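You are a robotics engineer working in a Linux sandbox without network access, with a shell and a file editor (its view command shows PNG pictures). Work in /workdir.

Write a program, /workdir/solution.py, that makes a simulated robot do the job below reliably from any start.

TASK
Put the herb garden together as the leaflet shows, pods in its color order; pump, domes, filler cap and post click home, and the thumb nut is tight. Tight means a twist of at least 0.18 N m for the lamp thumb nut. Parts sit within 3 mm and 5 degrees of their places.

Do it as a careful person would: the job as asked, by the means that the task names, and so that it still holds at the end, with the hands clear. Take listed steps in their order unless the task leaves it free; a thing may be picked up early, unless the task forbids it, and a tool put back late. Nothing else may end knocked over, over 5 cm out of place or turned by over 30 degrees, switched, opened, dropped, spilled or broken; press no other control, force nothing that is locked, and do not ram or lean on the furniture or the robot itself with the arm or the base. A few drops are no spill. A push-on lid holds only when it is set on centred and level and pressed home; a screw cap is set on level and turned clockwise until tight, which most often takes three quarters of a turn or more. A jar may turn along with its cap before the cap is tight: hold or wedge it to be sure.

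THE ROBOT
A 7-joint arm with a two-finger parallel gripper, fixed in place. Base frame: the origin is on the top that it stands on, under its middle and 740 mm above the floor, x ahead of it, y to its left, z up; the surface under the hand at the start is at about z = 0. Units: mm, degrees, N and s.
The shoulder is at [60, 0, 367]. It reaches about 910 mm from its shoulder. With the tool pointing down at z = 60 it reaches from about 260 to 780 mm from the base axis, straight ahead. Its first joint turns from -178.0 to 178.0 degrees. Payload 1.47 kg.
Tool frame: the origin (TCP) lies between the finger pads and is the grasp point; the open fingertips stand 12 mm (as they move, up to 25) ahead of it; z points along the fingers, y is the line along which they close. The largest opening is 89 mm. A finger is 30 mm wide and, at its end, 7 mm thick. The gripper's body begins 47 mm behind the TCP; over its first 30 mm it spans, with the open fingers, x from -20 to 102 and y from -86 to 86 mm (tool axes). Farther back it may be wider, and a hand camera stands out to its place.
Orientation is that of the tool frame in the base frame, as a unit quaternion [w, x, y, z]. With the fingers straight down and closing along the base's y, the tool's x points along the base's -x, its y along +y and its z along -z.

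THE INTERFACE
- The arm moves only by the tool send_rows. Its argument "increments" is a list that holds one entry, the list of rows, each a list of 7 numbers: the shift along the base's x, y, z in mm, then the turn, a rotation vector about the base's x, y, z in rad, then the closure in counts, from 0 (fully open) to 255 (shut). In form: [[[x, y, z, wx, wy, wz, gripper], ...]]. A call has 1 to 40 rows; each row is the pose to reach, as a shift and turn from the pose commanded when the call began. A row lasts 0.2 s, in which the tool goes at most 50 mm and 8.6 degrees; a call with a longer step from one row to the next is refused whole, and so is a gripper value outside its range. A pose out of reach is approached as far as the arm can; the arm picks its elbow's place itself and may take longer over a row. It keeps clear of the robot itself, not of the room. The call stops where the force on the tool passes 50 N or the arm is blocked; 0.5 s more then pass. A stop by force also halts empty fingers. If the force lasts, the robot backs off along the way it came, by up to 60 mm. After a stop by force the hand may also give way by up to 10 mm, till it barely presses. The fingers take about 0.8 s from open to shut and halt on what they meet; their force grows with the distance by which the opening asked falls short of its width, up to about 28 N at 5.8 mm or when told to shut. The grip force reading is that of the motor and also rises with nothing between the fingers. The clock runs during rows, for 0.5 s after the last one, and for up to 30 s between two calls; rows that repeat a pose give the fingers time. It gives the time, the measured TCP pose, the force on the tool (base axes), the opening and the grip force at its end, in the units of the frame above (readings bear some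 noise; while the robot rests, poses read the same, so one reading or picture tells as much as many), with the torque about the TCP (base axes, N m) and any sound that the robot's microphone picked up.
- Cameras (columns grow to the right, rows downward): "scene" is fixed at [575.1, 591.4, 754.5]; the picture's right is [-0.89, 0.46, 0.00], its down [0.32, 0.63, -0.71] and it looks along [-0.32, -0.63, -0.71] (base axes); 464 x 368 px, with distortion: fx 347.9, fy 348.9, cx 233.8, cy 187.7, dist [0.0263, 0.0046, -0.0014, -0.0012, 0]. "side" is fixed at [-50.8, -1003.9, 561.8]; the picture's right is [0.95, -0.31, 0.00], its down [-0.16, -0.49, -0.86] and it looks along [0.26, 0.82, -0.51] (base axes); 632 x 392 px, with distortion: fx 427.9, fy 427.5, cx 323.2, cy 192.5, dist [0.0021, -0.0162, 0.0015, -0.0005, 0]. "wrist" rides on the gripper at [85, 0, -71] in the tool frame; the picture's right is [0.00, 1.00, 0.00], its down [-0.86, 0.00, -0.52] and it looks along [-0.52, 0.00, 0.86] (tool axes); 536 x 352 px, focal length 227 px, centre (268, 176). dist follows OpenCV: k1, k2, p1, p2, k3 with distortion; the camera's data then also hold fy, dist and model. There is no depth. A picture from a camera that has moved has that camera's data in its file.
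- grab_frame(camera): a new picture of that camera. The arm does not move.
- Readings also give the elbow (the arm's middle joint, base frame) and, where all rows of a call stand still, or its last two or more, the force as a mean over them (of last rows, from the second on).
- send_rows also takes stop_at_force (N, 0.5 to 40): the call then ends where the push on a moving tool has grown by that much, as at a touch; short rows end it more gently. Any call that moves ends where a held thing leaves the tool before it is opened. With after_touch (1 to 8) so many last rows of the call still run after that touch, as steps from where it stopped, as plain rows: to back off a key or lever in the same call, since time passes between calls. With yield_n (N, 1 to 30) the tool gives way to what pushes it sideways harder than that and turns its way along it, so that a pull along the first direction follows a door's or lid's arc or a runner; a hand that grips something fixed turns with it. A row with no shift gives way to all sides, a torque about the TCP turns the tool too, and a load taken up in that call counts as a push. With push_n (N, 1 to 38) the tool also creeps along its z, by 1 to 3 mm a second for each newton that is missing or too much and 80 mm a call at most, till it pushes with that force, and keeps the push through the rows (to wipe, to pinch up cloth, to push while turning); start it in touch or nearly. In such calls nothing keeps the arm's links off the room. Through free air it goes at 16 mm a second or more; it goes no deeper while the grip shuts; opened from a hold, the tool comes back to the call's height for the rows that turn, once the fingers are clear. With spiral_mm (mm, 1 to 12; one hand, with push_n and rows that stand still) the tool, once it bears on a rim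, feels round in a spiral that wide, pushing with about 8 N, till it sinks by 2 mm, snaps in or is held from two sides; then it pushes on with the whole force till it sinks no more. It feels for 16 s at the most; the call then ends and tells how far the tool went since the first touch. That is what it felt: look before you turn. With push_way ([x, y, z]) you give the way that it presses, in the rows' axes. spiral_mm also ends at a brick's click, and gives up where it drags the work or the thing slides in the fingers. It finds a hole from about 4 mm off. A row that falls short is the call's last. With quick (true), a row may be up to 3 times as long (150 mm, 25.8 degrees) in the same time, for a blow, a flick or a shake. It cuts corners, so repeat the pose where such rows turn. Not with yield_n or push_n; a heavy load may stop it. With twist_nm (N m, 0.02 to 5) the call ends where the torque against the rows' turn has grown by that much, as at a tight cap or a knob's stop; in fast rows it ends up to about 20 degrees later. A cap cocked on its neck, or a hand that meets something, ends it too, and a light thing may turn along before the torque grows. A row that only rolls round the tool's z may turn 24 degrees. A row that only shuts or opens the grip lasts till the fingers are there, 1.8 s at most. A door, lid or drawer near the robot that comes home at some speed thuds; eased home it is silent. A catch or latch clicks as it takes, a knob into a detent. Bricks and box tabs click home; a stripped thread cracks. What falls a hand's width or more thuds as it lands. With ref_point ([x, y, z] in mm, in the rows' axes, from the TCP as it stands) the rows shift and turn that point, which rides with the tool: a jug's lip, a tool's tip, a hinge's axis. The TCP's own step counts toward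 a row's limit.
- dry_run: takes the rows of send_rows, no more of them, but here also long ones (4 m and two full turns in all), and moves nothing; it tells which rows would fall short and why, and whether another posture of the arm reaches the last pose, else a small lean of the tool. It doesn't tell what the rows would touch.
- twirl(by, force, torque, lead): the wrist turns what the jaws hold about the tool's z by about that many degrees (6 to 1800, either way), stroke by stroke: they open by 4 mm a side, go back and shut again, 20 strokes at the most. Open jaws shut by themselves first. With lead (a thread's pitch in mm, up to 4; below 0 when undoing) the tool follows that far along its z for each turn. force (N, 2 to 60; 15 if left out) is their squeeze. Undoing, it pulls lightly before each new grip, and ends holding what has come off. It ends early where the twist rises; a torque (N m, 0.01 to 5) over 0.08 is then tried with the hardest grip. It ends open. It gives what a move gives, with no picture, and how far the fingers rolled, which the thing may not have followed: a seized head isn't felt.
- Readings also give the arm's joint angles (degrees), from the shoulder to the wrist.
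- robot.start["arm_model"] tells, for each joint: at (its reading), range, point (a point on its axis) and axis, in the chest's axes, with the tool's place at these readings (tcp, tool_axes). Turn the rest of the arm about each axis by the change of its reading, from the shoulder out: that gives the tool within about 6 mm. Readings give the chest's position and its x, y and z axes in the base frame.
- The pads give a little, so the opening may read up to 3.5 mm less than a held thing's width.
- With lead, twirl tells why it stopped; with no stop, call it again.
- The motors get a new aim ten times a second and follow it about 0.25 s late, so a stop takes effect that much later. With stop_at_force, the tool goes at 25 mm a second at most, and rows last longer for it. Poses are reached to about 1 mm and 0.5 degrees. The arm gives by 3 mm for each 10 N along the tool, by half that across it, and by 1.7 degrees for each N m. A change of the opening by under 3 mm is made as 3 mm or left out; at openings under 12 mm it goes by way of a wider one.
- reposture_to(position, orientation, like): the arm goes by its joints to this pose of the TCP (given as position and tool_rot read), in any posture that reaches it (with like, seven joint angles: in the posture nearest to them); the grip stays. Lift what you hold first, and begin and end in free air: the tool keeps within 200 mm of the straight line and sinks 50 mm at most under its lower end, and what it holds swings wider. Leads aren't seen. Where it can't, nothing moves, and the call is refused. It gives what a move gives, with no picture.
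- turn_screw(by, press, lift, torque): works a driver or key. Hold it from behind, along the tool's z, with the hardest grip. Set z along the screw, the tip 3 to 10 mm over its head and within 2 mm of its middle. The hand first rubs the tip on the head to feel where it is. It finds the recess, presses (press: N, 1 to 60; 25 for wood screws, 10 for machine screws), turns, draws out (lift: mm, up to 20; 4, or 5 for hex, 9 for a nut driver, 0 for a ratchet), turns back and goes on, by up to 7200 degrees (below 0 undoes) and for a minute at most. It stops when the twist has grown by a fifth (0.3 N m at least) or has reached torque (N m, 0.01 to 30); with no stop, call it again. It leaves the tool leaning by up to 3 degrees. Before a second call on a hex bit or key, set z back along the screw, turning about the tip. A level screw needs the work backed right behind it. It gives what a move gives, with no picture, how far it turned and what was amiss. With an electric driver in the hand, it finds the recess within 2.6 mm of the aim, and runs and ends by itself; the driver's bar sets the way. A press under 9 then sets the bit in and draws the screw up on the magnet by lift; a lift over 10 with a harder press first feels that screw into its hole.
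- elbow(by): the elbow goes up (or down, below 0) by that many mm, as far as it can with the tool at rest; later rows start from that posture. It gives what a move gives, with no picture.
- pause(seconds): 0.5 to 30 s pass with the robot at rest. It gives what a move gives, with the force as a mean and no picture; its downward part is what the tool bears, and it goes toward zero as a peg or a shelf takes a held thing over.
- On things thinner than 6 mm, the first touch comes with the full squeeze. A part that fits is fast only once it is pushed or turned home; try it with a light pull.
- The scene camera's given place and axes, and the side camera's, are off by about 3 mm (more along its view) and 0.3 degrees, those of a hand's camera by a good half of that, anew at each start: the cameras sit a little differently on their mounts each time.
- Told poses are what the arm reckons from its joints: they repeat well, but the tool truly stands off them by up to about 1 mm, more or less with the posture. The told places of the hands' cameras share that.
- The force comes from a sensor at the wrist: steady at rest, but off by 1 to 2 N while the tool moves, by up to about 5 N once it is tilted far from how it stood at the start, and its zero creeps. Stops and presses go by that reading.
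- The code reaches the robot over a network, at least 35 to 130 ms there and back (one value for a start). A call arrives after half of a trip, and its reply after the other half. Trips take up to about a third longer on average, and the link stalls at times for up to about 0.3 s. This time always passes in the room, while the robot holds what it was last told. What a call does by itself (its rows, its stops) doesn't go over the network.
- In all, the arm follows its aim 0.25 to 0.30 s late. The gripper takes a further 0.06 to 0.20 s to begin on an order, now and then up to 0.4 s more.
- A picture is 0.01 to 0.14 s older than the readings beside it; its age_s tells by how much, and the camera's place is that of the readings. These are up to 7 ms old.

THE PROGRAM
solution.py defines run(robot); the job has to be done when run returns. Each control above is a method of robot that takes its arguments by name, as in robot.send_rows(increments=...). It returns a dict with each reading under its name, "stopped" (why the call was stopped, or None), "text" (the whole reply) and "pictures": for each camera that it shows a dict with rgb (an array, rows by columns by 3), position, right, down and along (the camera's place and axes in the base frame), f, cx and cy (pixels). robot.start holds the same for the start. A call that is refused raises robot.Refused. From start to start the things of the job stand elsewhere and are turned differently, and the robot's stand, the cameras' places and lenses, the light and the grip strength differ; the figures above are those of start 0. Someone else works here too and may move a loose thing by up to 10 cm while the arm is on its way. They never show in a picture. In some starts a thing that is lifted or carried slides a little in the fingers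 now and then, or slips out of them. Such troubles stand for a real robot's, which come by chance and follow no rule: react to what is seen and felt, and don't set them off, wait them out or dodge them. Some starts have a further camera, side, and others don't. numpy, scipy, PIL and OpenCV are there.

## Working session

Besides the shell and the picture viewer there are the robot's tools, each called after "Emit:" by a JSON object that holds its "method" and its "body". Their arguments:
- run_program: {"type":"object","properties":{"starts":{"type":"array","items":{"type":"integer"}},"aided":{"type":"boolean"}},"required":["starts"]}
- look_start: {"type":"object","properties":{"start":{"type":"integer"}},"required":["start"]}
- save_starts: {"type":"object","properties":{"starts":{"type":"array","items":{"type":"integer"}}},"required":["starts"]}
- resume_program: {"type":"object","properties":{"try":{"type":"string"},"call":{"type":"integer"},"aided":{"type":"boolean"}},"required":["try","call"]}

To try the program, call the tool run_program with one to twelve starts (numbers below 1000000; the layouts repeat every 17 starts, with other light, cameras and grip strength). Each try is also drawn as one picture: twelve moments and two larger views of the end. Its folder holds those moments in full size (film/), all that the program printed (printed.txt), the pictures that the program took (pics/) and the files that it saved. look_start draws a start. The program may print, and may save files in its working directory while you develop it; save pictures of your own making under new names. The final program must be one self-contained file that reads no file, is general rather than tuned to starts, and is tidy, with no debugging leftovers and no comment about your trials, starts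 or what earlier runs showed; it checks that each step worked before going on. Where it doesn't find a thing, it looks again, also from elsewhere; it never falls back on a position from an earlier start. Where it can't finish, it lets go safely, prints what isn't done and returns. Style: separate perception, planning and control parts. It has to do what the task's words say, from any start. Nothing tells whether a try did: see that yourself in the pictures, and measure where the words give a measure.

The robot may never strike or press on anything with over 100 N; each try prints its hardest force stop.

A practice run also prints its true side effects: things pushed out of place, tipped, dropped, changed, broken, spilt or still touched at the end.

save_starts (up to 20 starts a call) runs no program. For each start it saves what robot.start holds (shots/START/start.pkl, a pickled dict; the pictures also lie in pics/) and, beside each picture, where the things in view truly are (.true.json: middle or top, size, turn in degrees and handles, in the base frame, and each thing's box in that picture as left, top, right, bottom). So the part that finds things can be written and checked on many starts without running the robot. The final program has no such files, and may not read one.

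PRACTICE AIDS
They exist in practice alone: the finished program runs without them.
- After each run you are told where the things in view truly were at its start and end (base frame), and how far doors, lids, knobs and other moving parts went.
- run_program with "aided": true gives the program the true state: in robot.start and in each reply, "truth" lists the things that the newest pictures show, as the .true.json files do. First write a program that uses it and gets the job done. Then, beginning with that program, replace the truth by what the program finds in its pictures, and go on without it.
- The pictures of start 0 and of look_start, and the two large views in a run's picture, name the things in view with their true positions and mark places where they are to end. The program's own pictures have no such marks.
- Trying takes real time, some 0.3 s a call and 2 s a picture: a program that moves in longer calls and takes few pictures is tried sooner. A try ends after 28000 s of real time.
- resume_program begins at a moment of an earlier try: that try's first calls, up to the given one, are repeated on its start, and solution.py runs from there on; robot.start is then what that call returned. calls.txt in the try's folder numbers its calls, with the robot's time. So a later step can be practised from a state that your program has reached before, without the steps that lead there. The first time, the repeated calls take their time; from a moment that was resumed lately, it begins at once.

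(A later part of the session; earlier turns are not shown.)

```bash
cd /workdir && cat src/d_kin.py src/e_plan.py
```

```text
# =============================================================================
# 3. Planning
# =============================================================================

# ---- The arm ----------------------------------------------------------------

SHOULDER = np.array([60.0, 0.0, 367.0])
UPPER_ARM, ELBOW_OFFSET = 293.0, 52.5
FOREARM, FOREARM_OFFSET = 342.5, 77.5
WRIST_OFFSET, WRIST_TO_TCP = 76.0, 247.0

# The joint ranges that plans keep to, and how near to their ends a joint begins to strain.
JOINT_LOW = np.array([-170.0, -100, -100, 42, -120, -8, -165])
JOINT_HIGH = np.array([170.0, 110, 100, 179.5, 120, 165, 165])
JOINT_EASE = np.array([20.0, 20, 30, 25, 40, 20, 35])


def dot(a, b):
    return (a * b).sum(axis=-1)


def tool_pose(place, yaw, tilt=0.0):
    """The tool pointing down with its camera looking along the yaw; a tilt swings the fingers that way."""
    return pose(place, turn("z", yaw) @ turn("y", 180 - tilt))


def forward(joints):
    """Frames of the upper arm, forearm, wrist and tool for seven joint angles."""
    q = joints
    upper = pose(SHOULDER, turn("z", q[0]) @ turn("y", q[1]) @ turn("z", q[2]))
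    fore = upper @ pose((ELBOW_OFFSET, 0, UPPER_ARM), turn("y", q[3] - 180) @ turn("x", 180))
    wrist = fore @ pose((FOREARM_OFFSET, 0, FOREARM), turn("z", q[4]) @ turn("y", -q[5]))
    return upper, fore, wrist, wrist @ pose((WRIST_OFFSET, 0, WRIST_TO_TCP), turn("z", q[6]))


def postures(tool):
    """Elbow-up ways to reach a tool pose: joint angles, swivels and elbow places, by the roll of the last joint."""
    tool_x, tool_y, tool_z = tool[:3, :3].T
    roll = np.radians(np.arange(-165.0, 166.0, 3.0))[:, None]
    offset = np.cos(roll) * tool_x - np.sin(roll) * tool_y
    hinge = -np.sin(roll) * tool_x - np.cos(roll) * tool_y
    reach = tool[:3, 3] - WRIST_TO_TCP * tool_z - WRIST_OFFSET * offset - SHOULDER
    length = np.linalg.norm(reach, axis=1)
    line = reach / length[:, None]
    by_sine = UPPER_ARM * FOREARM_OFFSET + ELBOW_OFFSET * FOREARM
    by_cosine = UPPER_ARM * FOREARM - ELBOW_OFFSET * FOREARM_OFFSET
    squares = UPPER_ARM ** 2 + ELBOW_OFFSET ** 2 + FOREARM ** 2 + FOREARM_OFFSET ** 2
    cosine = (squares - length ** 2) / (2 * np.hypot(by_sine, by_cosine))
    bend = np.arccos(np.clip(cosine, -1, 1)) - np.arctan2(by_sine, by_cosine)
    s, c = np.sin(bend), np.cos(bend)
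    a = (UPPER_ARM + FOREARM_OFFSET * s - FOREARM * c) / length
    b = (ELBOW_OFFSET + FOREARM_OFFSET * c + FOREARM * s) / length
    top = unit(UP - line[:, 2:] * line)
    side = np.cross(line, top)
    share = np.hypot(dot(top, hinge), dot(side, hinge))
    needed = (s * b - c * a) * dot(line, hinge) / ((c * b + s * a) * np.maximum(share, 1e-9))
    middle, spread = np.arctan2(dot(side, hinge), dot(top, hinge)), np.arccos(np.clip(needed, -1, 1))
    one, other = wrap(middle + spread, 2 * np.pi), wrap(middle - spread, 2 * np.pi)
    swivel = np.where(np.abs(one) < np.abs(other), one, other)
    out = np.cos(swivel)[:, None] * top + np.sin(swivel)[:, None] * side
    upper, across = a[:, None] * line + b[:, None] * out, b[:, None] * line - a[:, None] * out
    fore, fore_across = s[:, None] * across - c[:, None] * upper, c[:, None] * across + s[:, None] * upper
    sign = np.where(dot(upper[:, :2], across[:, :2]) >= 0, 1.0, -1.0)
    q1 = np.arctan2(sign * upper[:, 1], sign * upper[:, 0])
    q2 = sign * np.arccos(np.clip(upper[:, 2], -1, 1))
    pitch_axis = np.c_[-np.sin(q1), np.cos(q1), 0 * q1]
    q3 = np.arctan2(dot(across, pitch_axis), dot(across, np.cross(pitch_axis, upper)))
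    q6 = np.arctan2(dot(offset, fore), fore @ tool_z)
    rolled = np.cos(q6)[:, None] * offset - np.sin(q6)[:, None] * tool_z
    q5 = np.arctan2(dot(rolled, np.cross(fore, fore_across)), dot(rolled, fore_across))
    joints = np.degrees(np.c_[q1, q2, q3, np.pi - bend, q5, q6, roll])
    real = (np.abs(cosine) < 1) & (np.abs(needed) < 1)
    return joints[real], np.degrees(swivel[real]), (SHOULDER + UPPER_ARM * upper + ELBOW_OFFSET * across)[real]


def squeeze(room, ease):
    """Cost of having little room: 0 with as much as the ease, 1 with none, infinite with less."""
    return np.where(room < 0, np.inf, np.maximum(1 - room / ease, 0) ** 2)


def easiest_posture(tool):
    """Strain and joint angles of the easiest way to reach a tool pose; the strain is infinite out of reach."""
    joints, swivels, elbows = postures(tool)
    if not len(joints):
        return np.inf, None
    to_elbow, to_pole = (elbows - SHOULDER)[:, :2], POLE - SHOULDER[:2]
    nearest = np.clip(to_elbow @ to_pole / np.maximum(dot(to_elbow, to_elbow), 1), 0, 1)[:, None] * to_elbow
    strains = squeeze(np.minimum(joints - JOINT_LOW, JOINT_HIGH - joints), JOINT_EASE).sum(axis=1)
    strains += 1.5 * squeeze(np.linalg.norm(nearest - to_pole, axis=1) - 105, 60) + (swivels / 35) ** 2
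    strains += (joints[:, 2] / 170) ** 2 + (joints[:, 4] / 140) ** 2
    strains[np.abs(swivels) > 55] = np.inf
    return strains.min(), joints[strains.argmin()]


def arm_balls(joints):
    """Middles and radii of balls that cover the arm from the elbow to the gripper."""
    _, fore, wrist, _ = forward(joints)
    middles = np.vstack([carry(fore, [(0, 0, 0), (77, 0, 110), (77, 0, 190), (77, 0, 270)]),
                         carry(wrist, [(0, 0, 0), (76, 0, 0), (76, 0, 55)])])
    return middles, np.array([60, 48, 48, 48, 54, 50, 44])


# ---- Keeping clear ----------------------------------------------------------

def gap(a, b, limit):
    """Distance between two things, as far as it is below the limit; below 0 where they overlap."""
    if np.linalg.norm(a.middle - b.middle) > a.kind.radius + b.kind.radius + limit:
        return limit
    for one, other in ((a, b), (b, a)):
        if one.kind.radius < 400:
            points = carry(inverse(other.pose) @ one.pose, one.kind.skin)
            points = points[((points > other.kind.low - limit) & (points < other.kind.high + limit)).all(axis=1)]
            if len(points):
                limit = max(min(limit, other.kind.shape.distance(points).min()), -3.0)
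    return limit


class Hand:
    """The gripper at some opening, and the kind that it holds at some pose in the tool's frame."""

    def __init__(self, opening, kind=None, in_hand=None):
        self.opening, self.kind, self.in_hand = opening, kind, in_hand

    def gaps(self, tool, things, limit):
        """How far the gripper (first row) and what it holds (second row) are from each of the things."""
        bodies = [Thing(gripper_kind(round(self.opening)), tool)]
        if self.kind:
            bodies.append(Thing(self.kind, tool @ self.in_hand))
        return np.array([[gap(body, thing, limit) for thing in things] for body in bodies])


def arm_gap(joints, things, limit=45.0):
    """Distance of the arm from the things, as far as it is below the limit."""
    middles, radii = arm_balls(joints)
    for thing in things:
        points = carry(inverse(thing.pose), middles)
        beyond = np.maximum(thing.kind.low - points, points - thing.kind.high).max(axis=1)
        if (beyond - radii).min() < limit:
            limit = min(limit, (thing.kind.shape.distance(points) - radii).min())
    return limit


def strain_at(tool, opening, things, touching=()):
    """How awkward a pose is for the arm and the empty gripper; it may come very near to what it is touching."""
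    strain, joints = easiest_posture(tool)
    if np.isfinite(strain):
        gaps = Hand(opening).gaps(tool, things, 16)[0]
        touched = np.array([thing in touching for thing in things])
        strain += squeeze(gaps[touched] - 0.3, 1e-6).sum() + 2 * squeeze(gaps[~touched] - 3, 13).sum()
    if np.isfinite(strain):
        strain += squeeze(arm_gap(joints, things) - 5, 35)
    return float(strain)


def between(start, goal, step, degrees=7.0):
    """Poses along the straight way from one pose to another, without the first."""
    shift, spin = goal[:3, 3] - start[:3, 3], rotvec(goal[:3, :3] @ start[:3, :3].T)
    count = int(max(np.linalg.norm(shift) / step, np.degrees(np.linalg.norm(spin)) / degrees)) + 1
    return [pose(start[:3, 3] + share * shift, cv2.Rodrigues(share * spin)[0] @ start[:3, :3])
            for share in np.arange(1, count + 1) / count]


def leaves_freely(corners, hand, things):
    """Whether a way that begins among things comes no nearer to any of them than it must."""
    first = hand.gaps(corners[0], things, 5)
    needed = np.where(first < -2, -np.inf, np.minimum(first - 0.8, 4))
    for start, goal in zip(corners, corners[1:]):
        strain, joints = easiest_posture(goal)
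        if not np.isfinite(strain) or arm_gap(joints, things) < 5:
            return False
        if any((hand.gaps(tool, things, 5) < needed).any() for tool in between(start, goal, 12)):
            return False
    return True


def way_out(tool, height, hand, things):
    """Corners of a way from a pose among things up into free air: straight up, or else first aside."""
    ways = [[height * UP], [-height * tool[:3, 2] / max(-tool[2, 2], 0.6)]]
    for lift, heading in itertools.product((14, 32), range(0, 360, 45)):
        aside = 40 * turn("z", heading)[:, 0]
        ways.append([lift * UP, lift * UP + aside, height * UP + aside])
    return first_free([[shifted(tool, offset) for offset in way] for way in ways], tool, hand, things)


def first_free(ways, tool, hand, things):
    """The first of some ways that leads freely from a pose into free air; None if none does."""
    return next((way for way in ways
                 if hand.gaps(way[-1], things, 10).min() > 6 and leaves_freely([tool, *way], hand, things)), None)


def way_from_under(part, things, height):
    """Poses that lead a part out from under something that overhangs it; none if it can be lifted straight up."""
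    things = [thing for thing in things if thing.kind is not TABLE and gap(part, thing, 160) < 160]

    def pose_of(cell):
        x, y, z, spin = np.multiply(cell, (14, 14, 12.5, 5))
        return pose(part.pose[:3, 3] + (x, y, z), turn("z", spin) @ part.pose[:3, :3])

    @functools.lru_cache(maxsize=None)
    def room(cell):
        moved = Thing(part.kind, pose_of(cell))
        return min((gap(moved, thing, 16) for thing in things), default=16)

    top = int(height / 12.5)
    if min(room((0, 0, z, 0)) for z in range(1, top + 1)) > min(3, room((0, 0, 0, 0)) - 0.8):
        return []
    moves = [move for move in itertools.product((-1, 0, 1), repeat=4) if np.abs(move).sum() == 1]
    queue, seen = [(0, 0, [(0, 0, 1, 0)])], set()
    while queue and len(seen) < 6000:
        cells = heapq.heappop(queue)[-1]
        if cells[-1][2] == top:
            return [pose_of(np.add(a, b) / 2) for a, b in zip([cells[0], *cells], [*cells, cells[-1]])]
        for cell in {tuple(np.add(cells[-1], move).tolist()) for move in moves} - seen:
            seen.add(cell)
            if cell[2] > 0 and room(cell) > 4:
                heapq.heappush(queue, (-int(min(room(cell), 13)), len(cells) - 2 * cell[2], [*cells, cell]))
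    return []


# ---- Routes through free air ------------------------------------------------

def to_polar(tool, roll):
    """A tool pose as bearing, range, height, twist and two leans about the arm's base; the twist lies near the roll."""
    x, y, z = tool[:3, 3] - SHOULDER * (1, 1, 0)
    bearing = np.degrees(np.arctan2(y, x))
    local = turn("z", -bearing) @ tool[:3, :3]
    lean = unit(np.cross(-UP, local[:, 2])) * np.arccos(np.clip(-local[2, 2], -1, 1))
    level = cv2.Rodrigues(-lean)[0] @ local
    twist = roll + wrap(-np.degrees(np.arctan2(level[1, 0], level[0, 0])) - roll)
    return np.array([bearing, np.hypot(x, y), z, twist, *np.degrees(lean[:2])])


def from_polar(polar):
    bearing, radius, z, twist, *lean = polar
    local = nudge((radius, 0, z, *lean, 0)) @ tool_pose((0, 0, 0), 180 - twist)
    return upright(SHOULDER[0], SHOULDER[1], 0, bearing) @ local


def posture_near(polar):
    """Joint angles for a polar pose, moved in or out as little as is needed to reach it with ease."""
    for shift in (0, -25, 25, -50, 50, -90, 90, -140):
        strain, joints = easiest_posture(from_polar(polar + (0, shift, 0, 0, 0, 0)))
        if strain < 1.5:
            return joints
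    return None


def joint_line(start, goal):
    """Postures along the straight way between two, without the first."""
    levers = np.array([600, 600, 300, 400, 200, 200, 200])
    count = int(np.linalg.norm(np.radians(goal - start) * levers) / 25) + 1
    return [start + (goal - start) * k / count for k in range(1, count + 1)]


def detours(first, last):
    """Polar poses to pass between two ends, ever higher and wider round the arm's column."""
    low = min(first[2], last[2])
    options = itertools.product(range(0, int(max(540 - low, 1)), 40), (0, 70, 150), (None, 0, 1))
    for climb, bulge, turning in sorted(options, key=lambda o: o[0] + o[1] + 60 * (o[2] is not None)):
        above = [np.r_[end[:2], max(end[2], low + climb), end[3:]] for end in (first, last)]
        out = [np.r_[end[0], max(end[1], min(end[1] + bulge, 480)), end[2:]] for end in above]
        across = list(out)
        if turning is not None:
            across.insert(1, np.r_[out[turning][:3], out[1 - turning][3:]])
        corners = [first, above[0], *across, above[1], last]
        vias = [a + (b - a) * share for a, b in zip(corners, corners[1:]) if np.abs(b - a).max() > 8
                for share in span(0, 1, 75 / max(abs(b[0] - a[0]), 1))[1:]]
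        yield vias[:-1]


def route(joints, goal, hand, things):
    """Postures that lead through free air to a tool pose, as low as is safe; None if there are none."""
    strain, final = easiest_posture(goal)
    if not np.isfinite(strain):
        return None
    start = forward(joints)[3]
    ends = [(tool[:3, 3], hand.gaps(tool, things, 25).min(), arm_gap(angles, things))
            for tool, angles in ((start, joints), (goal, final))]

    def shortfall(stations, worst):
        """By how much a route falls short of the room that it should have; gives up beyond the worst."""
        passed = [angles for a, b in zip([joints, *stations], stations) for angles in joint_line(a, b)]
        short = 0.0
        for angles in passed[3::4] + passed[1::4] + passed[::2]:
            tool = forward(angles)[3]
            wanted = min(22, *(room - 1.5 + 0.15 * np.linalg.norm(tool[:3, 3] - place) for place, room, _ in ends))
            room = hand.gaps(tool, things, 25).min()
            if room < min(wanted, 5) or arm_gap(angles, things) < min(8, ends[0][2] - 2, ends[1][2] - 2):
                return np.inf
            short = max(short, wanted - room)
            if short >= worst:
                break
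        return short

    best, worst = None, np.inf
    for number, vias in enumerate(detours(to_polar(start, joints[6]), to_polar(goal, final[6]))):
        stations = [*map(posture_near, vias), final]
        short = shortfall(stations, worst) if all(angles is not None for angles in stations) else np.inf
        if short < worst:
            best, worst = stations, short
        if worst <= max(0, number - 30) / 6:
            break
    return best


# ---- Grips ------------------------------------------------------------------

FULL_OPENING = 88.0
LIFT = 85.0         # how high a part is lifted before it travels

# Where a part that would hide its seat from the camera waits instead, from the place over the seat.
PEEKS = {DECK: ((0, 70, 15), (0, -85, 15)), LAMP: ((45, 0, 5), (-45, 0, 5))}


class Grip:
    """A way to hold a kind: the tool's pose in the kind's frame, the width between the jaws, and its drawback."""

    def __init__(self, frame, width, drawback):
        self.frame, self.width, self.drawback = frame, width, drawback
        self.wide, self.loose = min(width + 16, FULL_OPENING), width + 8


@functools.lru_cache(maxsize=None)
def grips_of(kind, tilts, spares=False):
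    """Grips on a kind's bands with the tool tilted about its closing line."""
    grips = []
    for (heading, width, x, y, low, high), tilt in itertools.product([*kind.bands, *kind.spares * spares], tilts):
        half, tip, steep = (high - low) / 2, fingertip(width), abs(tilt) > 40
        band = np.c_[np.full(21, x), np.full(21, y), np.linspace(low, high, 21)]
        depths = np.arange(max(half, 12 * steep), -half, -2.5)[:5]
        for side, depth in itertools.product((0, -7, 7) if tilt else (0,), depths):
            frame = tool_pose(band[10], heading, tilt) @ pose((-side, 0, depth - tip))
            on_pad = carry(inverse(frame), band)
            share = np.mean((np.abs(on_pad[:, 0]) < 13) & (on_pad[:, 2] < tip + 0.1))
            jaws = Thing(gripper_kind(width + 2), frame)
            if 2 * half * share >= 5 and gap(jaws, Thing(kind, np.eye(4)), 2) > 0.5:
                grips.append(Grip(frame, width, 2.5 * (1 - share) ** 2 + abs(side) / 40 + steep * max(7 - depth, 0) / 8))
    return grips + end_grips(kind) * spares


def end_grips(kind):
    """Grips from end to end on a short round kind, for when it has rolled up against something."""
    length, grips = round(kind.high[2] - kind.low[2]), []
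    for heading, side, depth in itertools.product((0, 180), (0, -7, 7), (7, 2)) if kind.period == 0 and length < 70 else ():
        frame = pose(kind.middle, turn("x", 90)) @ tool_pose((0, 0, 0), heading) @ pose((side, 0, depth - fingertip(length)))
        grips.append(Grip(frame, length, 2 + abs(side) / 20 + (7 - depth) / 10))
    return grips


def slant_cost(tool):
    """Cost of the tool's slant; infinite if it is too flat or its jaws don't close on a nearly level line."""
    slant, cant = 180 - lean_of(tool), abs(tool[2, 1])
    return 0.2 * (slant > 3) + (slant / 42) ** 2 + 15 * cant ** 2 if slant < 63 and cant < 0.27 else np.inf


def least_slant(frame, kind, hold):
    """The least slant cost of a tool pose (hold) in the frame of a kind."""
    return min(slant_cost(frame @ spin @ hold) for spin in kind.spins)


class Stop:
    """A tool pose among things, as one of a thing's like poses gives it, with the ways in and out."""

    def __init__(self, strain, spin, tool):
        self.strain, self.spin, self.tool = strain, spin, tool
        self.way_out = self.way_in = None


def stops_at(scene, frame, kind, hold, openings, touching, bound=np.inf):
    """Stops for a tool pose (hold) in the frame of a kind, turned in all ways that leave it the same; best first."""
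    stops = []
    for spin in kind.spins:
        tool = frame @ spin @ hold
        cost = slant_cost(tool) + 2.5 * sum(close(tool, shunned, 40) for shunned in scene.shunned)
        strain = easiest_posture(tool)[0] if cost < bound else np.inf
        for opening in openings:
            if cost + strain < bound:
                strain = max(strain, strain_at(tool, opening, scene.things, touching))
        if cost + strain < bound:
            stops.append(Stop(cost + strain, spin, tool))
    return sorted(stops, key=lambda stop: stop.strain)


def plan_pick(scene, part, grip, escape=(), bound=np.inf):
    """The best stop for taking a part, which the scene leaves out, with a grip; None if there is none."""
    others, load = scene.things, Hand(grip.width, part.kind, inverse(grip.frame))
    touching = [thing for thing in others if gap(part, thing, 4) < 3]
    for stop in stops_at(scene, part.pose, part.kind, grip.frame, (grip.wide, grip.width), touching, bound)[:4]:
        if escape:
            stop.way_out = first_free([[frame @ stop.spin @ grip.frame for frame in escape]], stop.tool, load, others)
        else:
            stop.way_out = way_out(stop.tool, LIFT, load, others)
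        stop.way_in = stop.way_out and way_out(stop.tool, 65, Hand(grip.wide), [*others, part])
        if stop.way_in:
            stop.strain += 0.3 * (len(stop.way_in) - 1)
            return stop
    return None


def plan_put(scene, kind, grip, target, bound=np.inf):
    """The best stop for setting a held kind down at a target; None if there is none."""
    things, load = scene.things, Hand(grip.width, kind, inverse(grip.frame))
    untouched = [thing for thing in things if thing not in target.touching]
    for stop in stops_at(scene, target.pose, kind, grip.frame, (grip.loose, grip.width), target.touching, bound)[:4]:
        over = raised(stop.tool, target.hover)
        ways = [[over, shifted(over, target.pose[:3, :3] @ aside)] for aside in PEEKS.get(kind, ())] + [[over]]
        stop.way_in = next((way for way in ways if leaves_freely([stop.tool, *way], load, untouched)), None)
        if stop.way_in:
            stop.way_out = way_out(stop.tool, 72, Hand(grip.loose), [*things, Thing(kind, target.pose)])
            if stop.way_out:
                return stop
    return None


class Target:
    """A pose at which to set a part down, what it touches there, and how high it hovers first."""

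    def __init__(self, frame, touching, hover, is_seat):
        self.pose, self.touching, self.hover, self.is_seat = frame, touching, hover, is_seat


class Transfer:
    """How to bring a part to a target in one grip."""

    def __init__(self, part, grip, pick, target, put):
        self.part, self.grip, self.pick, self.target = part, grip, pick, target
        self.strain = grip.drawback + pick.strain + put.strain


def plan_transfer(scene, part, grips, targets, bound=np.inf):
    """The least awkward transfer of a part to one of the targets, if one is under the bound."""
    if not targets:
        return None
    best, scene = None, scene.without(part)
    escape = way_from_under(part, scene.things, LIFT + 45)
    floors = [[least_slant(frame, part.kind, grip.frame) for frame in (part.pose, targets[0].pose)] for grip in grips]
    for grip, (picking, putting) in sorted(zip(grips, floors), key=lambda pair: pair[0].drawback + sum(pair[1])):
        if grip.drawback + picking + putting >= bound:
            break
        pick = plan_pick(scene, part, grip, escape, bound - grip.drawback - putting)
        for target in targets if pick else ():
            put = plan_put(scene, part.kind, grip, target, bound - grip.drawback - pick.strain)
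            if put:
                best = Transfer(part, grip, pick, target, put)
                bound = best.strain - 0.15
    return best


# ---- Views ------------------------------------------------------------------

CAMERA_PLACE = np.array([85.0, 0.0, -71.0])
CLEAR_SIGHT = unit(np.array([-0.3, 0.0, 0.95]))     # a line of sight that passes the fingers, in the tool's frame
LOOK_DOWN = -21.0                                   # the tilt at which that line is about plumb


def viewing_pose(point, distance, yaw, tilt):
    """The tool pose from which the camera sees a point at a distance."""
    return tool_pose(point, yaw, tilt) @ pose(-CAMERA_PLACE - distance * CLEAR_SIGHT)


def survey_ring(radius, height, bearings, side):
    """Tool poses that look down on a circle round the arm, with the camera turned to one side."""
    return [viewing_pose(SHOULDER * (1, 1, 0) + radius * turn("z", bearing)[:, 0], height, bearing + side, LOOK_DOWN)
            for bearing in bearings]


def plan_view(point, distance, things, yaws, tilts, subject=()):
    """The easiest pose from which a point is in clear sight; None if there is none."""
    best, bound = None, np.inf
    for extra, tilt, yaw in itertools.product((0, 50, 110), tilts, yaws):
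        drawback = extra / 100 + abs(tilt - tilts[0]) / 40
        tool = viewing_pose(point, distance + extra, yaw, tilt)
        strain, joints = easiest_posture(tool)
        if strain + drawback >= bound or arm_gap(joints, things) < 20:
            continue
        hidden = any(thing.hides(np.array([point]), carry(tool, CAMERA_PLACE), 6)[0]
                     for thing in things if thing not in subject and thing.distance(np.array([point]))[0] > 8)
        if strain + drawback + 2 * hidden < bound and Hand(FULL_OPENING).gaps(tool, things, 30).min() > 25:
            best, bound = tool, strain + drawback + 2 * hidden
    return best
```

```bash
cd /workdir && cat src/e_step.py src/f_ctrl.py
```

```text
# ---- The leaflet's steps ----------------------------------------------------

TILTS = (0, 12, -12, 22, -22, 32, -32)
STEEP_TILTS = (*TILTS, 45, -45, 56, -56)
ALL_TILTS = (*STEEP_TILTS, 76, -76, 90, -90, 104, -104, 124, -124, 135, -135, 148, -148, 180)
EASY = 3.0      # a transfer that strains more than this is compared with one by way of a new grip

CLICKING = (PUMP, DOME, CAP, POST)

# The opening with which the fingertips are set on a part's top, and the height of that top.
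CROWNS = {PUMP: (14, 30.0), DOME: (0, 38.0), CAP: (0, 24.0), POST: (0, 203.0), NUT: (0, 22.0)}


class Step:
    """The fitting of one part.

    base, place  the step whose part this one sits on, and its seat there
    entry        how far above its seat the part meets what takes it
    rim          a part that stops higher than this above its seat bears on a rim
    part         the part, once it has been let go at its seat
    proud        how far the part stands above its seat if it sits badly, else None
    fast         whether the part has clicked or been turned tight
    """

    def __init__(self, name, kind, base=None, place=(0, 0, 0), entry=0.0, rim=0.0, hover=None):
        self.name, self.kind, self.base, self.place = name, kind, base, place
        self.entry, self.rim, self.hover = entry, rim, hover or entry + 21
        self.part, self.proud, self.fast, self.done = None, None, False, False

    @property
    def bases(self):
        return [self.base, *self.base.bases] if self.base else []

    @property
    def target(self):
        touching = [step.part for step in self.bases] if self.base.base else []
        return Target(self.base.part.pose @ pose(self.place), touching, self.hover, is_seat=True)


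def leaflet_steps(tank, order):
    """The fittings in the leaflet's order, for the pods' colours from left to right."""
    start = Step("tank", TANK)
    start.part = tank
    pump = Step("pump", PUMP, start, (0, -5, 11), 7, 3.5, hover=95)
    deck = Step("deck", DECK, start, (0, 0, 79.5), 9, 1.5)
    baskets = [Step(f"basket {n + 1}", BASKET, deck, (x, POD_ROW, -29), 42, 33) for n, x in enumerate(POD_PLACES)]
    pods = [Step(f"{colour} pod", PODS[colour], basket, (0, 0, 3.5), 53.5, 44) for colour, basket in zip(order, baskets)]
    domes = [Step(f"dome {n + 1}", DOME, pod, (0, 0, 41), 23, 4.5) for n, pod in enumerate(pods)]
    gauge = Step("gauge", GAUGE, deck, (-108, FRONT_ROW, -47.5), 60.5, 45)
    cap = Step("filler cap", CAP, deck, (108, FRONT_ROW, 4.1), 9, 4, hover=45)
    post = Step("post", POST, start, (0, SOCKET, 51.3), 34.7, 25)
    lamp = Step("lamp", LAMP, post, (0, 0, 168), 35, 15)
    nut = Step("thumb nut", NUT, lamp, (0, 0, 24), 11.5, 9)
    return [pump, deck, *baskets, *pods, *domes, gauge, cap, post, lamp, nut]


def free_spots(scene, part, rest, count=4):
    """Targets on the table, in easy reach and with room round them, at which a part can be set down at a rest."""
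    if part.kind is GAUGE and rest[2, 2] > 0.9:
        return []       # it cannot stand on its tip
    places = grid_of(SHOULDER * (1, 1, 0), 620, 25)
    ranges = np.linalg.norm(places[:, :2] - SHOULDER[:2], axis=1)
    centred = shifted(rest, -carry(rest, part.kind.middle) * (1, 1, 0))
    width = np.linalg.norm(carry(centred, part.kind.skin)[:, :2], axis=1).max()
    others = scene.without(part).blinds
    room = np.min([thing.distance(places + height * UP) for thing in others for height in (15, 70, 140)], axis=0)
    cost = 3 * squeeze(room - min(width, 70) - 12, 90) + ((ranges - 430) / 220) ** 2
    cost += np.linalg.norm(places[:, :2] - part.middle[:2], axis=1) / 900
    cost[~scene.on_table(places, width + 60)] = np.inf
    targets = []
    for _ in range(count):
        if np.isfinite(cost.min()):
            place = places[cost.argmin()]
            cost[np.linalg.norm(places - place, axis=1) < 90] = np.inf
            for yaw in np.arange(0, (part.kind.period or 1) if rest[2, 2] > 0.9 else 360, 45):
                frame = upright(*place, yaw_of(part.pose) + yaw) @ centred
                if min(gap(Thing(part.kind, frame), thing, 12) for thing in others) >= 12:
                    targets.append(Target(frame, [scene.top], LIFT, is_seat=False))
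    return targets


def side_rests(kind):
    return [rest for rest in kind.rests if abs(rest[2, 2]) < 0.5]


def to_seat(scene, part, step, bound):
    """The best transfer of a part straight to its seat."""
    tilts = (0,) if part.kind is NUT else STEEP_TILTS if part.kind in IN_HOLDER and not part.stands else TILTS
    return plan_transfer(scene, part, grips_of(part.kind, tilts), [step.target], bound)


def to_stand(scene, part, step, bound):
    """The best transfer of a part to a spot where it stands, and from which it goes to its seat with more ease."""
    spots = [spot for spot in free_spots(scene, part, np.eye(4))[:8]
             if to_seat(scene.without(part), Thing(part.kind, spot.pose), step, bound - 1.2)]
    return plan_transfer(scene, part, grips_of(part.kind, TILTS if part.stands else ALL_TILTS, True), spots, bound)


def to_side(scene, part, step, bound):
    """The best transfer of a part to a spot where it lies on its side and from which it can be taken on; or else to
    the middle of the arm's reach, as it lies."""
    def leads_on(spot):
        return any(plan(scene.without(part), Thing(part.kind, spot.pose), step, 9) for plan in (to_seat, to_stand))

    for rest in side_rests(part.kind):
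        for spot in free_spots(scene, part, rest, 2):
            transfer = plan_transfer(scene, part, grips_of(part.kind, ALL_TILTS, True), [spot], bound)
            if transfer and leads_on(spot):
                return transfer
    spots = [] if part.stands else free_spots(scene, part, part.kind.rests[part.rest], 2)
    spots = [spot for spot in spots if not close(spot.pose, part.pose, 60)]
    return plan_transfer(scene, part, grips_of(part.kind, ALL_TILTS, True), spots, bound)


def plan_step(scene, step):
    """The first transfer on the easiest way of bringing a loose part to a step's seat; None if there is none."""
    parts = [part for part in scene.loose if part.kind is step.kind]
    parts.sort(key=lambda part: abs(np.linalg.norm(part.middle - SHOULDER) - 550))
    best = None
    for plan, good_enough in ((to_seat, 0), (to_stand, EASY), (to_side, np.inf)):
        for part in parts if best is None or best.strain > good_enough else ():
            best = plan(scene, part, step, best.strain - 0.15 if best else np.inf) or best
    return best


def plan_aside(scene, part, grip):
    """A target at which a held part can be got rid of: on the table or in the holder. None if there is none."""
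    targets = [spot for rest in (np.eye(4), *side_rests(part.kind)) for spot in free_spots(scene, part, rest)]
    for holder in scene.all_of(HOLDER) if part.kind in IN_HOLDER else ():
        targets.insert(0, Target(holder.pose @ IN_HOLDER[part.kind], [holder], LIFT, is_seat=False))
    return next((target for bound in (2.4, np.inf) for target in targets
                 if plan_put(scene, part.kind, grip, target, bound)), None)


def plan_touch(scene, step):
    """The stop at which the fingertips lie on the top of a part in its seat; None if there is none."""
    opening, height = CROWNS[step.kind]
    scene = scene.without(step.part)
    best, bound = None, np.inf
    for tilt, heading in itertools.product(TILTS, (0, 90) if step.kind.period == 180 else (0,)):
        frame = tool_pose((0, 0, height), heading, tilt) @ pose((-14 * np.sign(tilt), 0, -fingertip(opening)))
        drawback = 0.3 * (tilt != 0) + (tilt / 30) ** 2
        for stop in stops_at(scene, step.target.pose, step.kind, frame, (opening,), (), bound - drawback)[:3]:
            stop.way_in = way_out(stop.tool, 55, Hand(opening), scene.things)
            if stop.way_in:
                best, bound = stop, stop.strain + drawback - 0.1
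                break
    return best


# =============================================================================
# 4. Control
# =============================================================================

class Trouble(Exception):
    """A step went otherwise than planned; the job looks again and tries anew."""


class Dropped(Trouble):
    """The part has left the fingers."""


def counts_for(opening):
    """The gripper's closure for an opening."""
    return float(np.interp(opening, (0, 19.6, 36.4, 88.8), (255, 200, 150, 0)))


def stiffness_at(tool):
    """About how hard (N for each mm) the arm presses down; it is much stiffer near its base."""
    return float(np.clip(3.3 * (420 / np.linalg.norm(tool[:2, 3] - SHOULDER[:2])) ** 2, 2.5, 25))


class Arm:
    """The robot's calls, with the readings of the last one."""

    def __init__(self, robot):
        self.robot, self.mount = robot, Mount()
        self.closure = 0.0
        self.held_width = None      # the opening at which a part is held
        self.sounds = []
        self._read(robot.start)

    def _read(self, reply):
        w, x, y, z = reply["tool_rot"]
        self.tool = pose(reply["position"], Rotation.from_quat([x, y, z, w]).as_matrix())
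        self.joints = np.array(reply["joint angles"])
        self.opening = reply["gripper_width"]
        self.force, self.stopped = np.array(reply["force"]), reply.get("stopped")
        if reply.get("heard"):
            self.sounds.append(str(reply["heard"]))
        if self.held_width is not None and self.opening < self.held_width - 2:
            self.held_width = None
            raise Dropped("the part has left the fingers")

    def _call(self, name, **arguments):
        try:
            reply = getattr(self.robot, name)(**arguments)
        except self.robot.Refused as refusal:
            raise Trouble(f"the robot refused a move ({refusal})") from None
        self._read(reply)

    @property
    def clicked(self):
        return any("snap" in sound or "click" in sound for sound in self.sounds)

    def above(self, tool):
        return self.tool[2, 3] - tool[2, 3]

    def picture(self):
        return self.robot.grab_frame(camera="wrist")["pictures"]["wrist"], self.tool, self.opening

    def look(self):
        return View(*self.picture(), self.mount)

    def _rows(self, tools, **options):
        back = self.tool[:3, :3].T
        rows = [[*(tool[:3, 3] - self.tool[:3, 3]), *rotvec(tool[:3, :3] @ back), self.closure] for tool in tools]
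        self._call("send_rows", increments=[np.array(rows).tolist()], **options)

    def follow(self, tools, **options):
        """Runs through poses, in as many calls as it takes; tells whether the last one was reached."""
        tools, misses = list(tools), 0
        while tools:
            tools[:1] = between(self.tool, tools[0], 48, 8.4)
            turns = np.array([np.linalg.norm(rotvec(tool[:3, :3] @ self.tool[:3, :3].T)) for tool in tools[:40]])
            count = int(np.argmax(np.r_[turns > 2.6, True]))
            self._rows(tools[:count], **options)
            missed = not close(self.tool, tools[count - 1], 6)
            misses += missed
            if self.stopped or misses > 1 or not close(self.tool, tools[count - 1], 20):
                return False
            del tools[:count - missed]
        return True

    def glide(self, goal, step=20.0):
        """Goes straight to a pose, a step in each row."""
        if not self.follow(between(self.tool, goal, step)):
            raise Trouble(f"a straight move fell short ({self.stopped})")

    def settle(self, goal):
        """Takes out what is left between the tool and a pose nearby."""
        for _ in range(2):
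            if not close(self.tool, goal, 0.35):
                self.glide(goal, 10)

    def feel(self, goal, force, step=4.0):
        """Goes straight to a pose, but stops at a touch; tells whether it got there. A stop counts as a touch
        once it has come twice at one place."""
        step = min(step, max(16 / stiffness_at(goal), 1.0))
        for _ in range(4):
            before = self.tool
            if self.follow(between(self.tool, goal, step), stop_at_force=force):
                return True
            if close(self.tool, goal, 1) or close(self.tool, before, 1.5):
                break
            step = min(step, 2.0) if close(self.tool, goal, 30) else step
        return close(self.tool, goal, 1)

    def shift(self, by, step=8.0):
        """Moves by an offset, whatever the tool is bearing on."""
        self._rows(between(self.tool, shifted(self.tool, by), step))

    def lean_on(self, force, **options):
        """Keeps a light push straight down for a moment."""
        self._rows([self.tool] * 8, push_n=force, push_way=[0, 0, -1], **options)

    def feel_round(self, unladen):
        """Feels round in a spiral for the hole that the held part has just missed."""
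        self.lean_on(9, spiral_mm=5)
        bearing = self.force[2] - unladen[2]
        if bearing > 3:
            self.shift((bearing - 1.5) / stiffness_at(self.tool) * UP)

    def bear_down(self, force, depth, unladen):
        """Presses straight down in small steps, giving way sideways, until it has reached a force or a depth or
        something clicks; then it takes the push off again."""
        start, asked = self.tool[:3, 3], np.zeros(3)
        for _ in range(24):
            push, moved = self.force - unladen, self.tool[:3, 3] - start
            if self.clicked or push[2] > force - 1.5 or moved[2] < -depth:
                break
            step = np.r_[0.1 * push[:2] - 0.5 * moved[:2], -min(7, force - push[2]) / stiffness_at(self.tool)]
            self.shift(step)
            asked += step
            if self.stopped:
                return
        if asked.any():
            self.shift(self.tool[:3, 3] - start - asked)

    def swing(self, joints):
        """Goes straight by the joints to a posture; where that is refused, rows trace the tool's way."""
        goal = forward(joints)[3]
        x, y, z, w = Rotation.from_matrix(goal[:3, :3]).as_quat().tolist()
        try:
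            self._read(self.robot.reposture_to(position=goal[:3, 3].tolist(), orientation=[w, x, y, z],
                                               like=joints.tolist()))
        except self.robot.Refused:
            tools = [self.tool, *(forward(angles)[3] for angles in joint_line(self.joints, joints))]
            self.follow([tool for a, b in zip(tools, tools[1:]) for tool in between(a, b, 40, 8)])
        if self.stopped or not close(self.tool, goal, 8):
            raise Trouble(f"the arm fell short of its way ({self.stopped})")

    def set_jaws(self, opening):
        self.held_width = None
        closure = 0.0 if opening >= FULL_OPENING else counts_for(opening)
        if closure != self.closure:
            self.closure = closure
            self._rows([self.tool])

    def grasp(self, width, opening=0.0):
        """Shuts the jaws toward an opening, on something of that width."""
        self.set_jaws(opening)
        if not width - 4.5 < self.opening < width + 3.5:
            raise Trouble(f"the jaws shut to {self.opening:.0f} mm instead of {width:.0f} mm")
        self.held_width = self.opening

    def twirl(self, degrees, torque, lead):
        """Turns what is between the jaws along its thread; tells whether the twist has risen to the torque."""
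        self.held_width = None
        self._call("twirl", by=degrees, torque=torque, lead=lead)
        self.closure = counts_for(self.opening)
        return "twist" in str(self.stopped)
```

```bash
cd /workdir && cat src/g_job.py
```

```text
# =============================================================================
# 5. The job
# =============================================================================

TOUCH = 5.0                 # N, the push that counts as a touch
FULL_PUSH = 40.0            # N, more than any part needs to click
PUSH_IN_GRIP = {DOME: 8.0, PUMP: 22.0, CAP: 22.0, POST: 22.0}   # N, what the grip passes on without sliding
DOME_SQUEEZE = 5.0          # by how much the jaws shut on a dome, which must not be squeezed hard
PROUD = 4.0                 # a part that stands higher than this above its seat sits badly
NUT_TWIST, NUT_LEAD = 0.27, 1.25
HIGH_UP = 320.0             # a height at which the open hand is over everything
INSERTIONS = 2              # how often a part is offered to its seat in one grip

# Levels above which the hand travels: over anything at all, and over the small loose parts wherever they may be.
OVER_ALL, OVER_PARTS = Thing(TABLE, upright(0, 0, 268)), Thing(TABLE, upright(0, 0, 66))

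INNER_RING = survey_ring(390, 450, np.linspace(-115, 85, 9), 90)
OUTER_RINGS = (survey_ring(600, 410, np.linspace(-100, 100, 11), -90),
               survey_ring(330, 420, np.linspace(-100, 100, 8), -90),
               survey_ring(560, 410, np.linspace(-110, 110, 11), 90))


class Job:
    """The arm, what it knows of the table, and what it holds."""

    def __init__(self, robot):
        self.arm, self.scene, self.load, self.steps = Arm(robot), None, None, []
        self.aim = None         # the tool pose that the hand last made for
        self.lost_at = None     # where to look first for a part that has gone missing

    def attempt(self, name, action, tries):
        """Does an action, and after each trouble anew; tells whether it came through."""
        for _ in range(tries):
            self.aim = None
            try:
                action()
                return True
            except Trouble as trouble:
                print(f"{name}: {trouble}")
                if self.aim is not None and not isinstance(trouble, Dropped):
                    self.scene.shunned.append(self.aim)
        return False

    # ---- Getting about ----

    @property
    def hand(self):
        return Hand(self.load.grip.width, self.load.kind, self.load.in_hand) if self.load else Hand(self.arm.opening)

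    def travel(self, goal, level=OVER_PARTS):
        things = self.scene.things if self.scene else [Thing(STAND, np.eye(4))]
        stations = route(self.arm.joints, goal, self.hand, [*things, level])
        if stations is None and self.arm.tool[2, 3] < HIGH_UP - 20:
            self.rise_to(HIGH_UP)
            stations = route(self.arm.joints, goal, self.hand, [*things, level])
        if stations is None:
            raise Trouble("there is no free way")
        for joints in stations:
            self.arm.swing(joints)

    def approach(self, stop):
        """Travels to where the way in to a stop begins."""
        self.aim = stop.tool
        self.travel(stop.way_in[-1])

    def leave(self, corners, planned_start):
        """Follows a way out that was planned from a pose close to the tool's."""
        error = inverse(planned_start) @ self.arm.tool
        tools = [tool @ error for tool in (planned_start, *corners)]
        if not self.arm.follow([tool for a, b in zip(tools, tools[1:]) for tool in between(a, b, 14, 4)]):
            raise Trouble(f"the way out was blocked ({self.arm.stopped})")

    def get_clear(self):
        """Brings the hand from wherever it is into free air."""
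        arm = self.arm
        if self.hand.gaps(arm.tool, [*self.scene.things, OVER_PARTS], 10).min() < 6:
            if not self.load:
                arm.set_jaws(min(arm.opening + 8, FULL_OPENING))
            arm.shift(8 * UP)
            corners = way_out(arm.tool, LIFT, self.hand, self.scene.things) or [raised(arm.tool, LIFT)]
            self.leave(corners, arm.tool)

    def rise_to(self, height):
        """Goes straight up to a height, or as far as the arm can."""
        if self.arm.tool[2, 3] < height:
            self.arm.follow(between(self.arm.tool, raised(self.arm.tool, height - self.arm.tool[2, 3]), 30))

    # ---- Looking ----

    def tour(self, ring):
        """Pictures from those poses of a ring that can be reached over the table, beginning at its nearer end."""
        scene, pictures = self.scene, []
        if scene:
            ring = [tool for tool in ring if scene.on_table(tool[None, :3, 3], 110)[0]]
        blind = not scene or scene.lacking([LEAFLET, TANK, HOLDER])
        self.arm.set_jaws(FULL_OPENING)
        for tool in ring[::-1] if ring and apart(ring[-1], self.arm.tool) < apart(ring[0], self.arm.tool) else ring:
            try:
                self.rise_to(HIGH_UP if blind else 150)
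                self.travel(tool, OVER_ALL if blind else OVER_PARTS)
                pictures.append(self.arm.picture())
            except Trouble as trouble:
                print(f"a view is left out: {trouble}")
        return pictures

    def views_from(self, ring):
        return [View(*picture, self.arm.mount) for picture in self.tour(ring)]

    def views_at(self, point, distance, count, tilts=(LOOK_DOWN, 0, -35), subject=()):
        """Views of a point from up to so many different sides."""
        views, yaws = [], list(range(0, 360, 30))
        self.arm.set_jaws(FULL_OPENING)
        while len(views) < count:
            tool = plan_view(point, distance, [*self.scene.things, OVER_PARTS], yaws, tilts, subject)
            if tool is None:
                break
            yaws = [yaw for yaw in yaws if abs(wrap(yaw - yaw_of(tool) - 180)) > 70]
            try:
                self.travel(tool)
                views.append(self.arm.look())
            except Trouble as trouble:
                print(f"a view is left out: {trouble}")
                self.get_clear()
        return views

    def survey(self):
        """Finds the table, the kit and the leaflet, and reads the pods' order."""
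        self.scene, mount = None, self.arm.mount
        pictures = self.tour(INNER_RING)
        if not pictures:
            raise Trouble("the arm cannot look over the table")
        mount.balance_on_wood([picture for picture, _, _ in pictures])
        views = [View(*picture, mount) for picture in pictures]
        outline = table_outline(views)
        if outline is None:
            raise Trouble("the table cannot be made out")
        scene = self.scene = Scene(outline)
        for ring in OUTER_RINGS:
            views += self.views_from(ring)
            gather(scene, LARGE, views)
            calibrate(mount, [thing for thing in scene.things if thing.kind in (TANK, DECK, LAMP)], views, scene.blinds)
            read_table(scene, views)
            if not scene.lacking():
                break
        if scene.lacking([TANK, LEAFLET]):
            raise Trouble("the tank or the leaflet cannot be found")
        leaflet = scene.first(LEAFLET)
        order = read_order(views, leaflet)
        if order is None:
            panel = carry(leaflet.pose, LEAFLET_PODS.mean(axis=0))
            order = read_order(self.views_at(panel, 200, 3, (20, 0, 35, LOOK_DOWN), [leaflet]), leaflet)
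        if order is None:
            raise Trouble("the pods' order cannot be read from the leaflet")
        self.steps = leaflet_steps(scene.first(TANK), order)

    def forget(self, part):
        self.scene.loose.remove(part)
        self.lost_at = part.middle

    def look_for(self, kind):
        """Looks for a part that the scene lacks: where it was lost, then over the whole table."""
        scene, centre, views = self.scene, self.lost_at, []
        self.lost_at = None
        for distance in (270, 400) if centre is not None else ():
            if scene.lacking([kind]):
                views += self.views_at(np.r_[centre[:2], 30], distance, 2)
                locate_garden(scene, scene.built[0].middle, views)
                read_table(scene, views, centre, distance, fallen=True)
        for ring in (INNER_RING, *OUTER_RINGS):
            if scene.lacking([kind]):
                views = views[-12:] + self.views_from(ring)
                read_table(scene, views, fallen=True)

    # ---- Taking a part ----

    def measure(self, part):
        """Measures a loose part from where the hand is; gives how far that has moved it."""
        sighting, before = sight_again(self.scene, part, [self.arm.look()]), part.middle
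        if not present(sighting):
            raise Trouble("the part is not where it was")
        part.pose = sighting.thing.pose
        return np.linalg.norm(part.middle - before)

    def take(self, transfer, by_feel=False):
        """Takes a part as planned and lifts it. If that fails, the part is looked for anew."""
        arm, part, grip, stop = self.arm, transfer.part, transfer.grip, transfer.pick
        unplace = inverse(part.pose)
        arm.set_jaws(grip.wide)
        self.approach(stop)
        try:
            doubtful = not by_feel and (self.measure(part) > 3 or len(stop.way_in) > 1)
            for corner in stop.way_in[::-1]:
                arm.glide(part.pose @ unplace @ corner, 10)
            if doubtful:
                self.measure(part)
                arm.glide(part.pose @ unplace @ stop.way_in[0], 10)
            if not arm.feel(part.pose @ unplace @ stop.tool, TOUCH):
                raise Trouble("the fingers met something on their way to the part")
            arm.settle(part.pose @ unplace @ stop.tool)
            arm.grasp(grip.width, grip.width - DOME_SQUEEZE if part.kind is DOME else 0.0)
        finally:
            self.forget(part)
        self.load, self.lost_at = Load(Thing(part.kind, part.pose @ stop.spin), grip, arm.look(), self.scene.blinds), None
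        self.leave(stop.way_out, stop.tool)

    def fetch(self, step):
        """Gets a part for a step into the hand, in a grip with which it can be fitted."""
        if self.lost_at is not None or not any(part.kind is step.kind for part in self.scene.loose):
            self.look_for(step.kind)
        for _ in range(4):
            transfer = plan_step(self.scene, step)
            if transfer is None:
                for part in [part for part in self.scene.loose if part.kind is step.kind]:
                    self.forget(part)
                raise Trouble("no part for it can be found and reached")
            self.take(transfer)
            if transfer.target.is_seat:
                return
            self.set_down(transfer.target)
        raise Trouble("the part cannot be got into the right grip")

    # ---- Setting a part down ----

    def hover(self, target):
        """Carries the part over a target and sees how it sits in the fingers; gives the stop there and the view."""
        stop = plan_put(self.scene, self.load.kind, self.load.grip, target)
        if stop is None:
            self.load.attempts = INSERTIONS
            raise Trouble("the part cannot be set down in this grip")
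        self.approach(stop)
        view = self.arm.look()
        self.load.follow(view)
        return stop, view

    def let_go(self):
        self.arm.set_jaws(self.load.grip.loose)
        self.load = None

    def set_down(self, target):
        """Sets the part down at a target that is not its seat, and gives it as it stands there."""
        arm, part = self.arm, Thing(self.load.kind, target.pose)
        stop, _ = self.hover(target)
        goal = target.pose @ stop.spin @ inverse(self.load.in_hand)
        arm.glide(raised(goal, target.hover), 14)
        arm.feel(raised(goal, 20), TOUCH)
        arm.feel(raised(goal, -8), 3, 2)
        self.let_go()
        self.scene.loose.append(part)
        self.leave(stop.way_out, stop.tool)
        return part

    def put_aside(self):
        """Sets the part down wherever there is room; how it has come to rest will be looked at anew."""
        target = plan_aside(self.scene, self.load.thing(self.arm.tool), self.load.grip)
        if target is None:
            raise Trouble("there is no room to set the part down")
        self.forget(self.set_down(target))

    # ---- Fitting a part ----

    def lower(self, step, goal):
        """Lowers the part toward its seat until it touches; gives how far it stands above the seat then."""
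        arm = self.arm
        if arm.feel(raised(goal, step.entry + 4), TOUCH):
            arm.settle(raised(goal, step.entry + 4))
            arm.feel(raised(goal, -3), TOUCH, 3)
        return arm.above(goal)

    def lay_in(self, step, goal):
        """Lays the deck in the tank; while its lip meets the rim, it is tried a little to each side."""
        for offset in ((0, 0), (0, -1.5), (0, 1.5), (-1.5, 0), (1.5, 0), (0, -3), (0, 3)):
            if self.lower(step, shifted(goal, step.target.pose[:3, :2] @ offset)) < step.rim:
                return
            self.arm.shift(10 * UP)
        raise Trouble("the deck does not go into the tank")

    def push_in(self, step, goal):
        """Brings the part into its hole and down to its seat, as firmly as the grip allows."""
        arm, unladen = self.arm, self.arm.force
        if self.lower(step, goal) > step.rim and not arm.clicked:
            arm.feel_round(unladen)
        if 6 < arm.above(goal) < step.rim and not arm.clicked:
            arm.feel(raised(arm.tool, -arm.above(goal)), 2 * TOUCH, 3)
        if arm.above(goal) < step.rim and (step.kind in CLICKING or arm.above(goal) > 1.5):
            arm.bear_down(PUSH_IN_GRIP.get(step.kind, 2 * TOUCH), arm.above(goal) + 1.5, unladen)
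        step.fast = step.kind in CLICKING and arm.clicked
        if arm.above(goal) > min(step.rim + 1, 8) and not step.fast:
            raise Trouble(f"the part stops {arm.above(goal):.0f} mm above its seat")

    def insert(self, step):
        """Carries the part over its seat, measures both, and lets it go in the seat."""
        arm, scene, load = self.arm, self.scene, self.load
        load.attempts += 1
        stop, view = self.hover(step.target)
        if not measure_garden(scene, step.base.part, step.target.pose[:3, 3], [view], [load.thing(arm.tool)], 2.0):
            self.rise_to(arm.tool[2, 3] + 150)
            find_again(scene, scene.built, [arm.look()], [load.thing(arm.tool)])
            raise Trouble("the garden is not where it was")
        goal = step.target.pose @ stop.spin @ inverse(load.in_hand)
        arm.glide(raised(goal, step.hover), 10)
        arm.sounds.clear()
        if step.kind is NUT:
            self.lower(step, goal)
            arm.lean_on(4)
            self.load = None
            self.build_in(step)
            self.turn_nut(step)
        else:
            (self.lay_in if step.kind is DECK else self.push_in)(step, goal)
            self.let_go()
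            self.build_in(step)
        self.leave(stop.way_out, stop.tool)

    def build_in(self, step):
        step.part = Thing(step.kind, step.target.pose)
        self.scene.built.append(step.part)

    def unseat(self, step):
        """Notes that a step's part is not in its seat after all."""
        self.scene.built.remove(step.part)
        self.lost_at, step.part, step.proud, step.fast = step.part.middle, None, None, False

    def check(self, step):
        """Makes sure by pictures, from other sides too if need be, that the part is in its seat."""
        if not (seated(self.scene, step.part, [self.arm.look()])
                or seated(self.scene, step.part, self.views_at(step.part.middle, 240, 2))):
            step.proud = PROUD / 2
            raise Trouble("the part is not seen in its seat")

    def retrieve(self, step):
        """Takes a part that sits badly off its seat again."""
        part = Thing(step.kind, raised(step.target.pose, step.proud))
        self.unseat(step)
        transfer = to_seat(self.scene, part, step, np.inf)
        if transfer:
            self.scene.loose.append(part)
            self.take(transfer, by_feel=True)
            self.load.attempts = INSERTIONS

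    # ---- Making a part fast ----

    def touch_top(self, step, force=0.0):
        """Sets the fingertips on a part in its seat and, unless it sits badly, presses with a force.
        Gives how far the part stands above its seat at the end."""
        arm, stop = self.arm, plan_touch(self.scene, step)
        if stop is None:
            raise Trouble("the part's top cannot be reached")
        self.approach(stop)
        arm.set_jaws(CROWNS[step.kind][0])
        arm.glide(raised(stop.tool, 22), 10)
        unladen = arm.force
        arm.sounds.clear()
        missing = arm.feel(raised(stop.tool, -5), TOUCH, 3)
        if force and not missing and arm.above(stop.tool) < PROUD:
            arm.bear_down(force, PROUD + 2, unladen)
        height = arm.above(stop.tool)
        step.fast = step.fast or (step.kind in CLICKING and arm.clicked)
        if missing:
            self.unseat(step)
        self.leave(stop.way_in, stop.tool)
        if missing:
            raise Trouble("the part is not in its seat")
        return height

    def press(self, step):
        """Presses a part home: it has to click, or else bear the full push right down in its seat."""
        height = self.touch_top(step, FULL_PUSH)
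        if not step.fast and height > 0:
            step.proud = height
            raise Trouble(f"the part does not click and stands {height:.1f} mm above its seat")

    def turn_nut(self, step):
        """Turns the nut between the jaws until it is tight or the arm has wound itself up, and lets it go."""
        arm, posture = self.arm, self.arm.joints
        for _ in range(4):
            step.fast = arm.twirl(720, NUT_TWIST, NUT_LEAD)
            if arm.stopped or arm.opening < 25 or np.abs(arm.joints - posture)[:6].max() > 30:
                break
        arm.set_jaws(50)

    def tighten(self, step):
        """Goes on with the nut until it is tight and all the way down; one that has jammed higher up comes off."""
        arm, grip = self.arm, min(grips_of(NUT, (0,)), key=lambda grip: grip.drawback)
        for _ in range(4):
            height = self.touch_top(step)
            if step.fast and height < 2.5:
                return
            stop = plan_pick(self.scene.without(step.part), Thing(NUT, raised(step.target.pose, max(height, 0))), grip)
            if stop is None:
                break
            arm.set_jaws(grip.wide)
            self.approach(stop)
            if not arm.feel(stop.tool, TOUCH):
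                break
            if step.fast:
                arm.twirl(-1080, 2 * NUT_TWIST, -NUT_LEAD)
                arm.set_jaws(grip.wide)
                step.proud = step.entry
                raise Trouble("the nut has jammed on its way down")
            self.turn_nut(step)
            self.leave(stop.way_in, stop.tool)
        raise Trouble("the nut is not tight yet")

    # ---- A step as a whole ----

    def advance(self, step):
        """Does what is left of a step, from whatever state a trouble has left."""
        if self.load and self.arm.held_width is None:
            fallen, self.load = self.load.thing(self.arm.tool), None
            self.lost_at = fallen.middle
            if apart(fallen.pose, step.target.pose) < 20:
                self.build_in(step)
        self.get_clear()
        if step.proud is not None:
            self.retrieve(step)
        if self.load and self.load.attempts >= INSERTIONS:
            self.put_aside()
            middle = self.scene.built[0].middle
            locate_garden(self.scene, middle, self.views_at(middle, 380, 2))
        if step.part is None:
            if not self.load:
                self.fetch(step)
            self.insert(step)
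        if step.kind is NUT:
            self.tighten(step)
        elif not step.fast:
            self.check(step)
            if step.kind in CLICKING:
                self.press(step)
        step.done = True

    def stand_down(self):
        """Sets down what the hand holds and brings the hand clear."""
        if self.arm.held_width is None:
            self.load = None
        self.get_clear()
        if self.load:
            self.put_aside()


def run(robot):
    job = Job(robot)
    if not job.attempt("survey", job.survey, 3):
        print("Not done: nothing is put together.")
        return
    for step in job.steps:
        if not job.attempt(step.name, functools.partial(job.advance, step), 12):
            job.attempt("standing down", job.stand_down, 3)
            print("Not done: " + ", ".join(step.name for step in job.steps if not step.done) + ".")
            return
    print("The herb garden is put together.")
```

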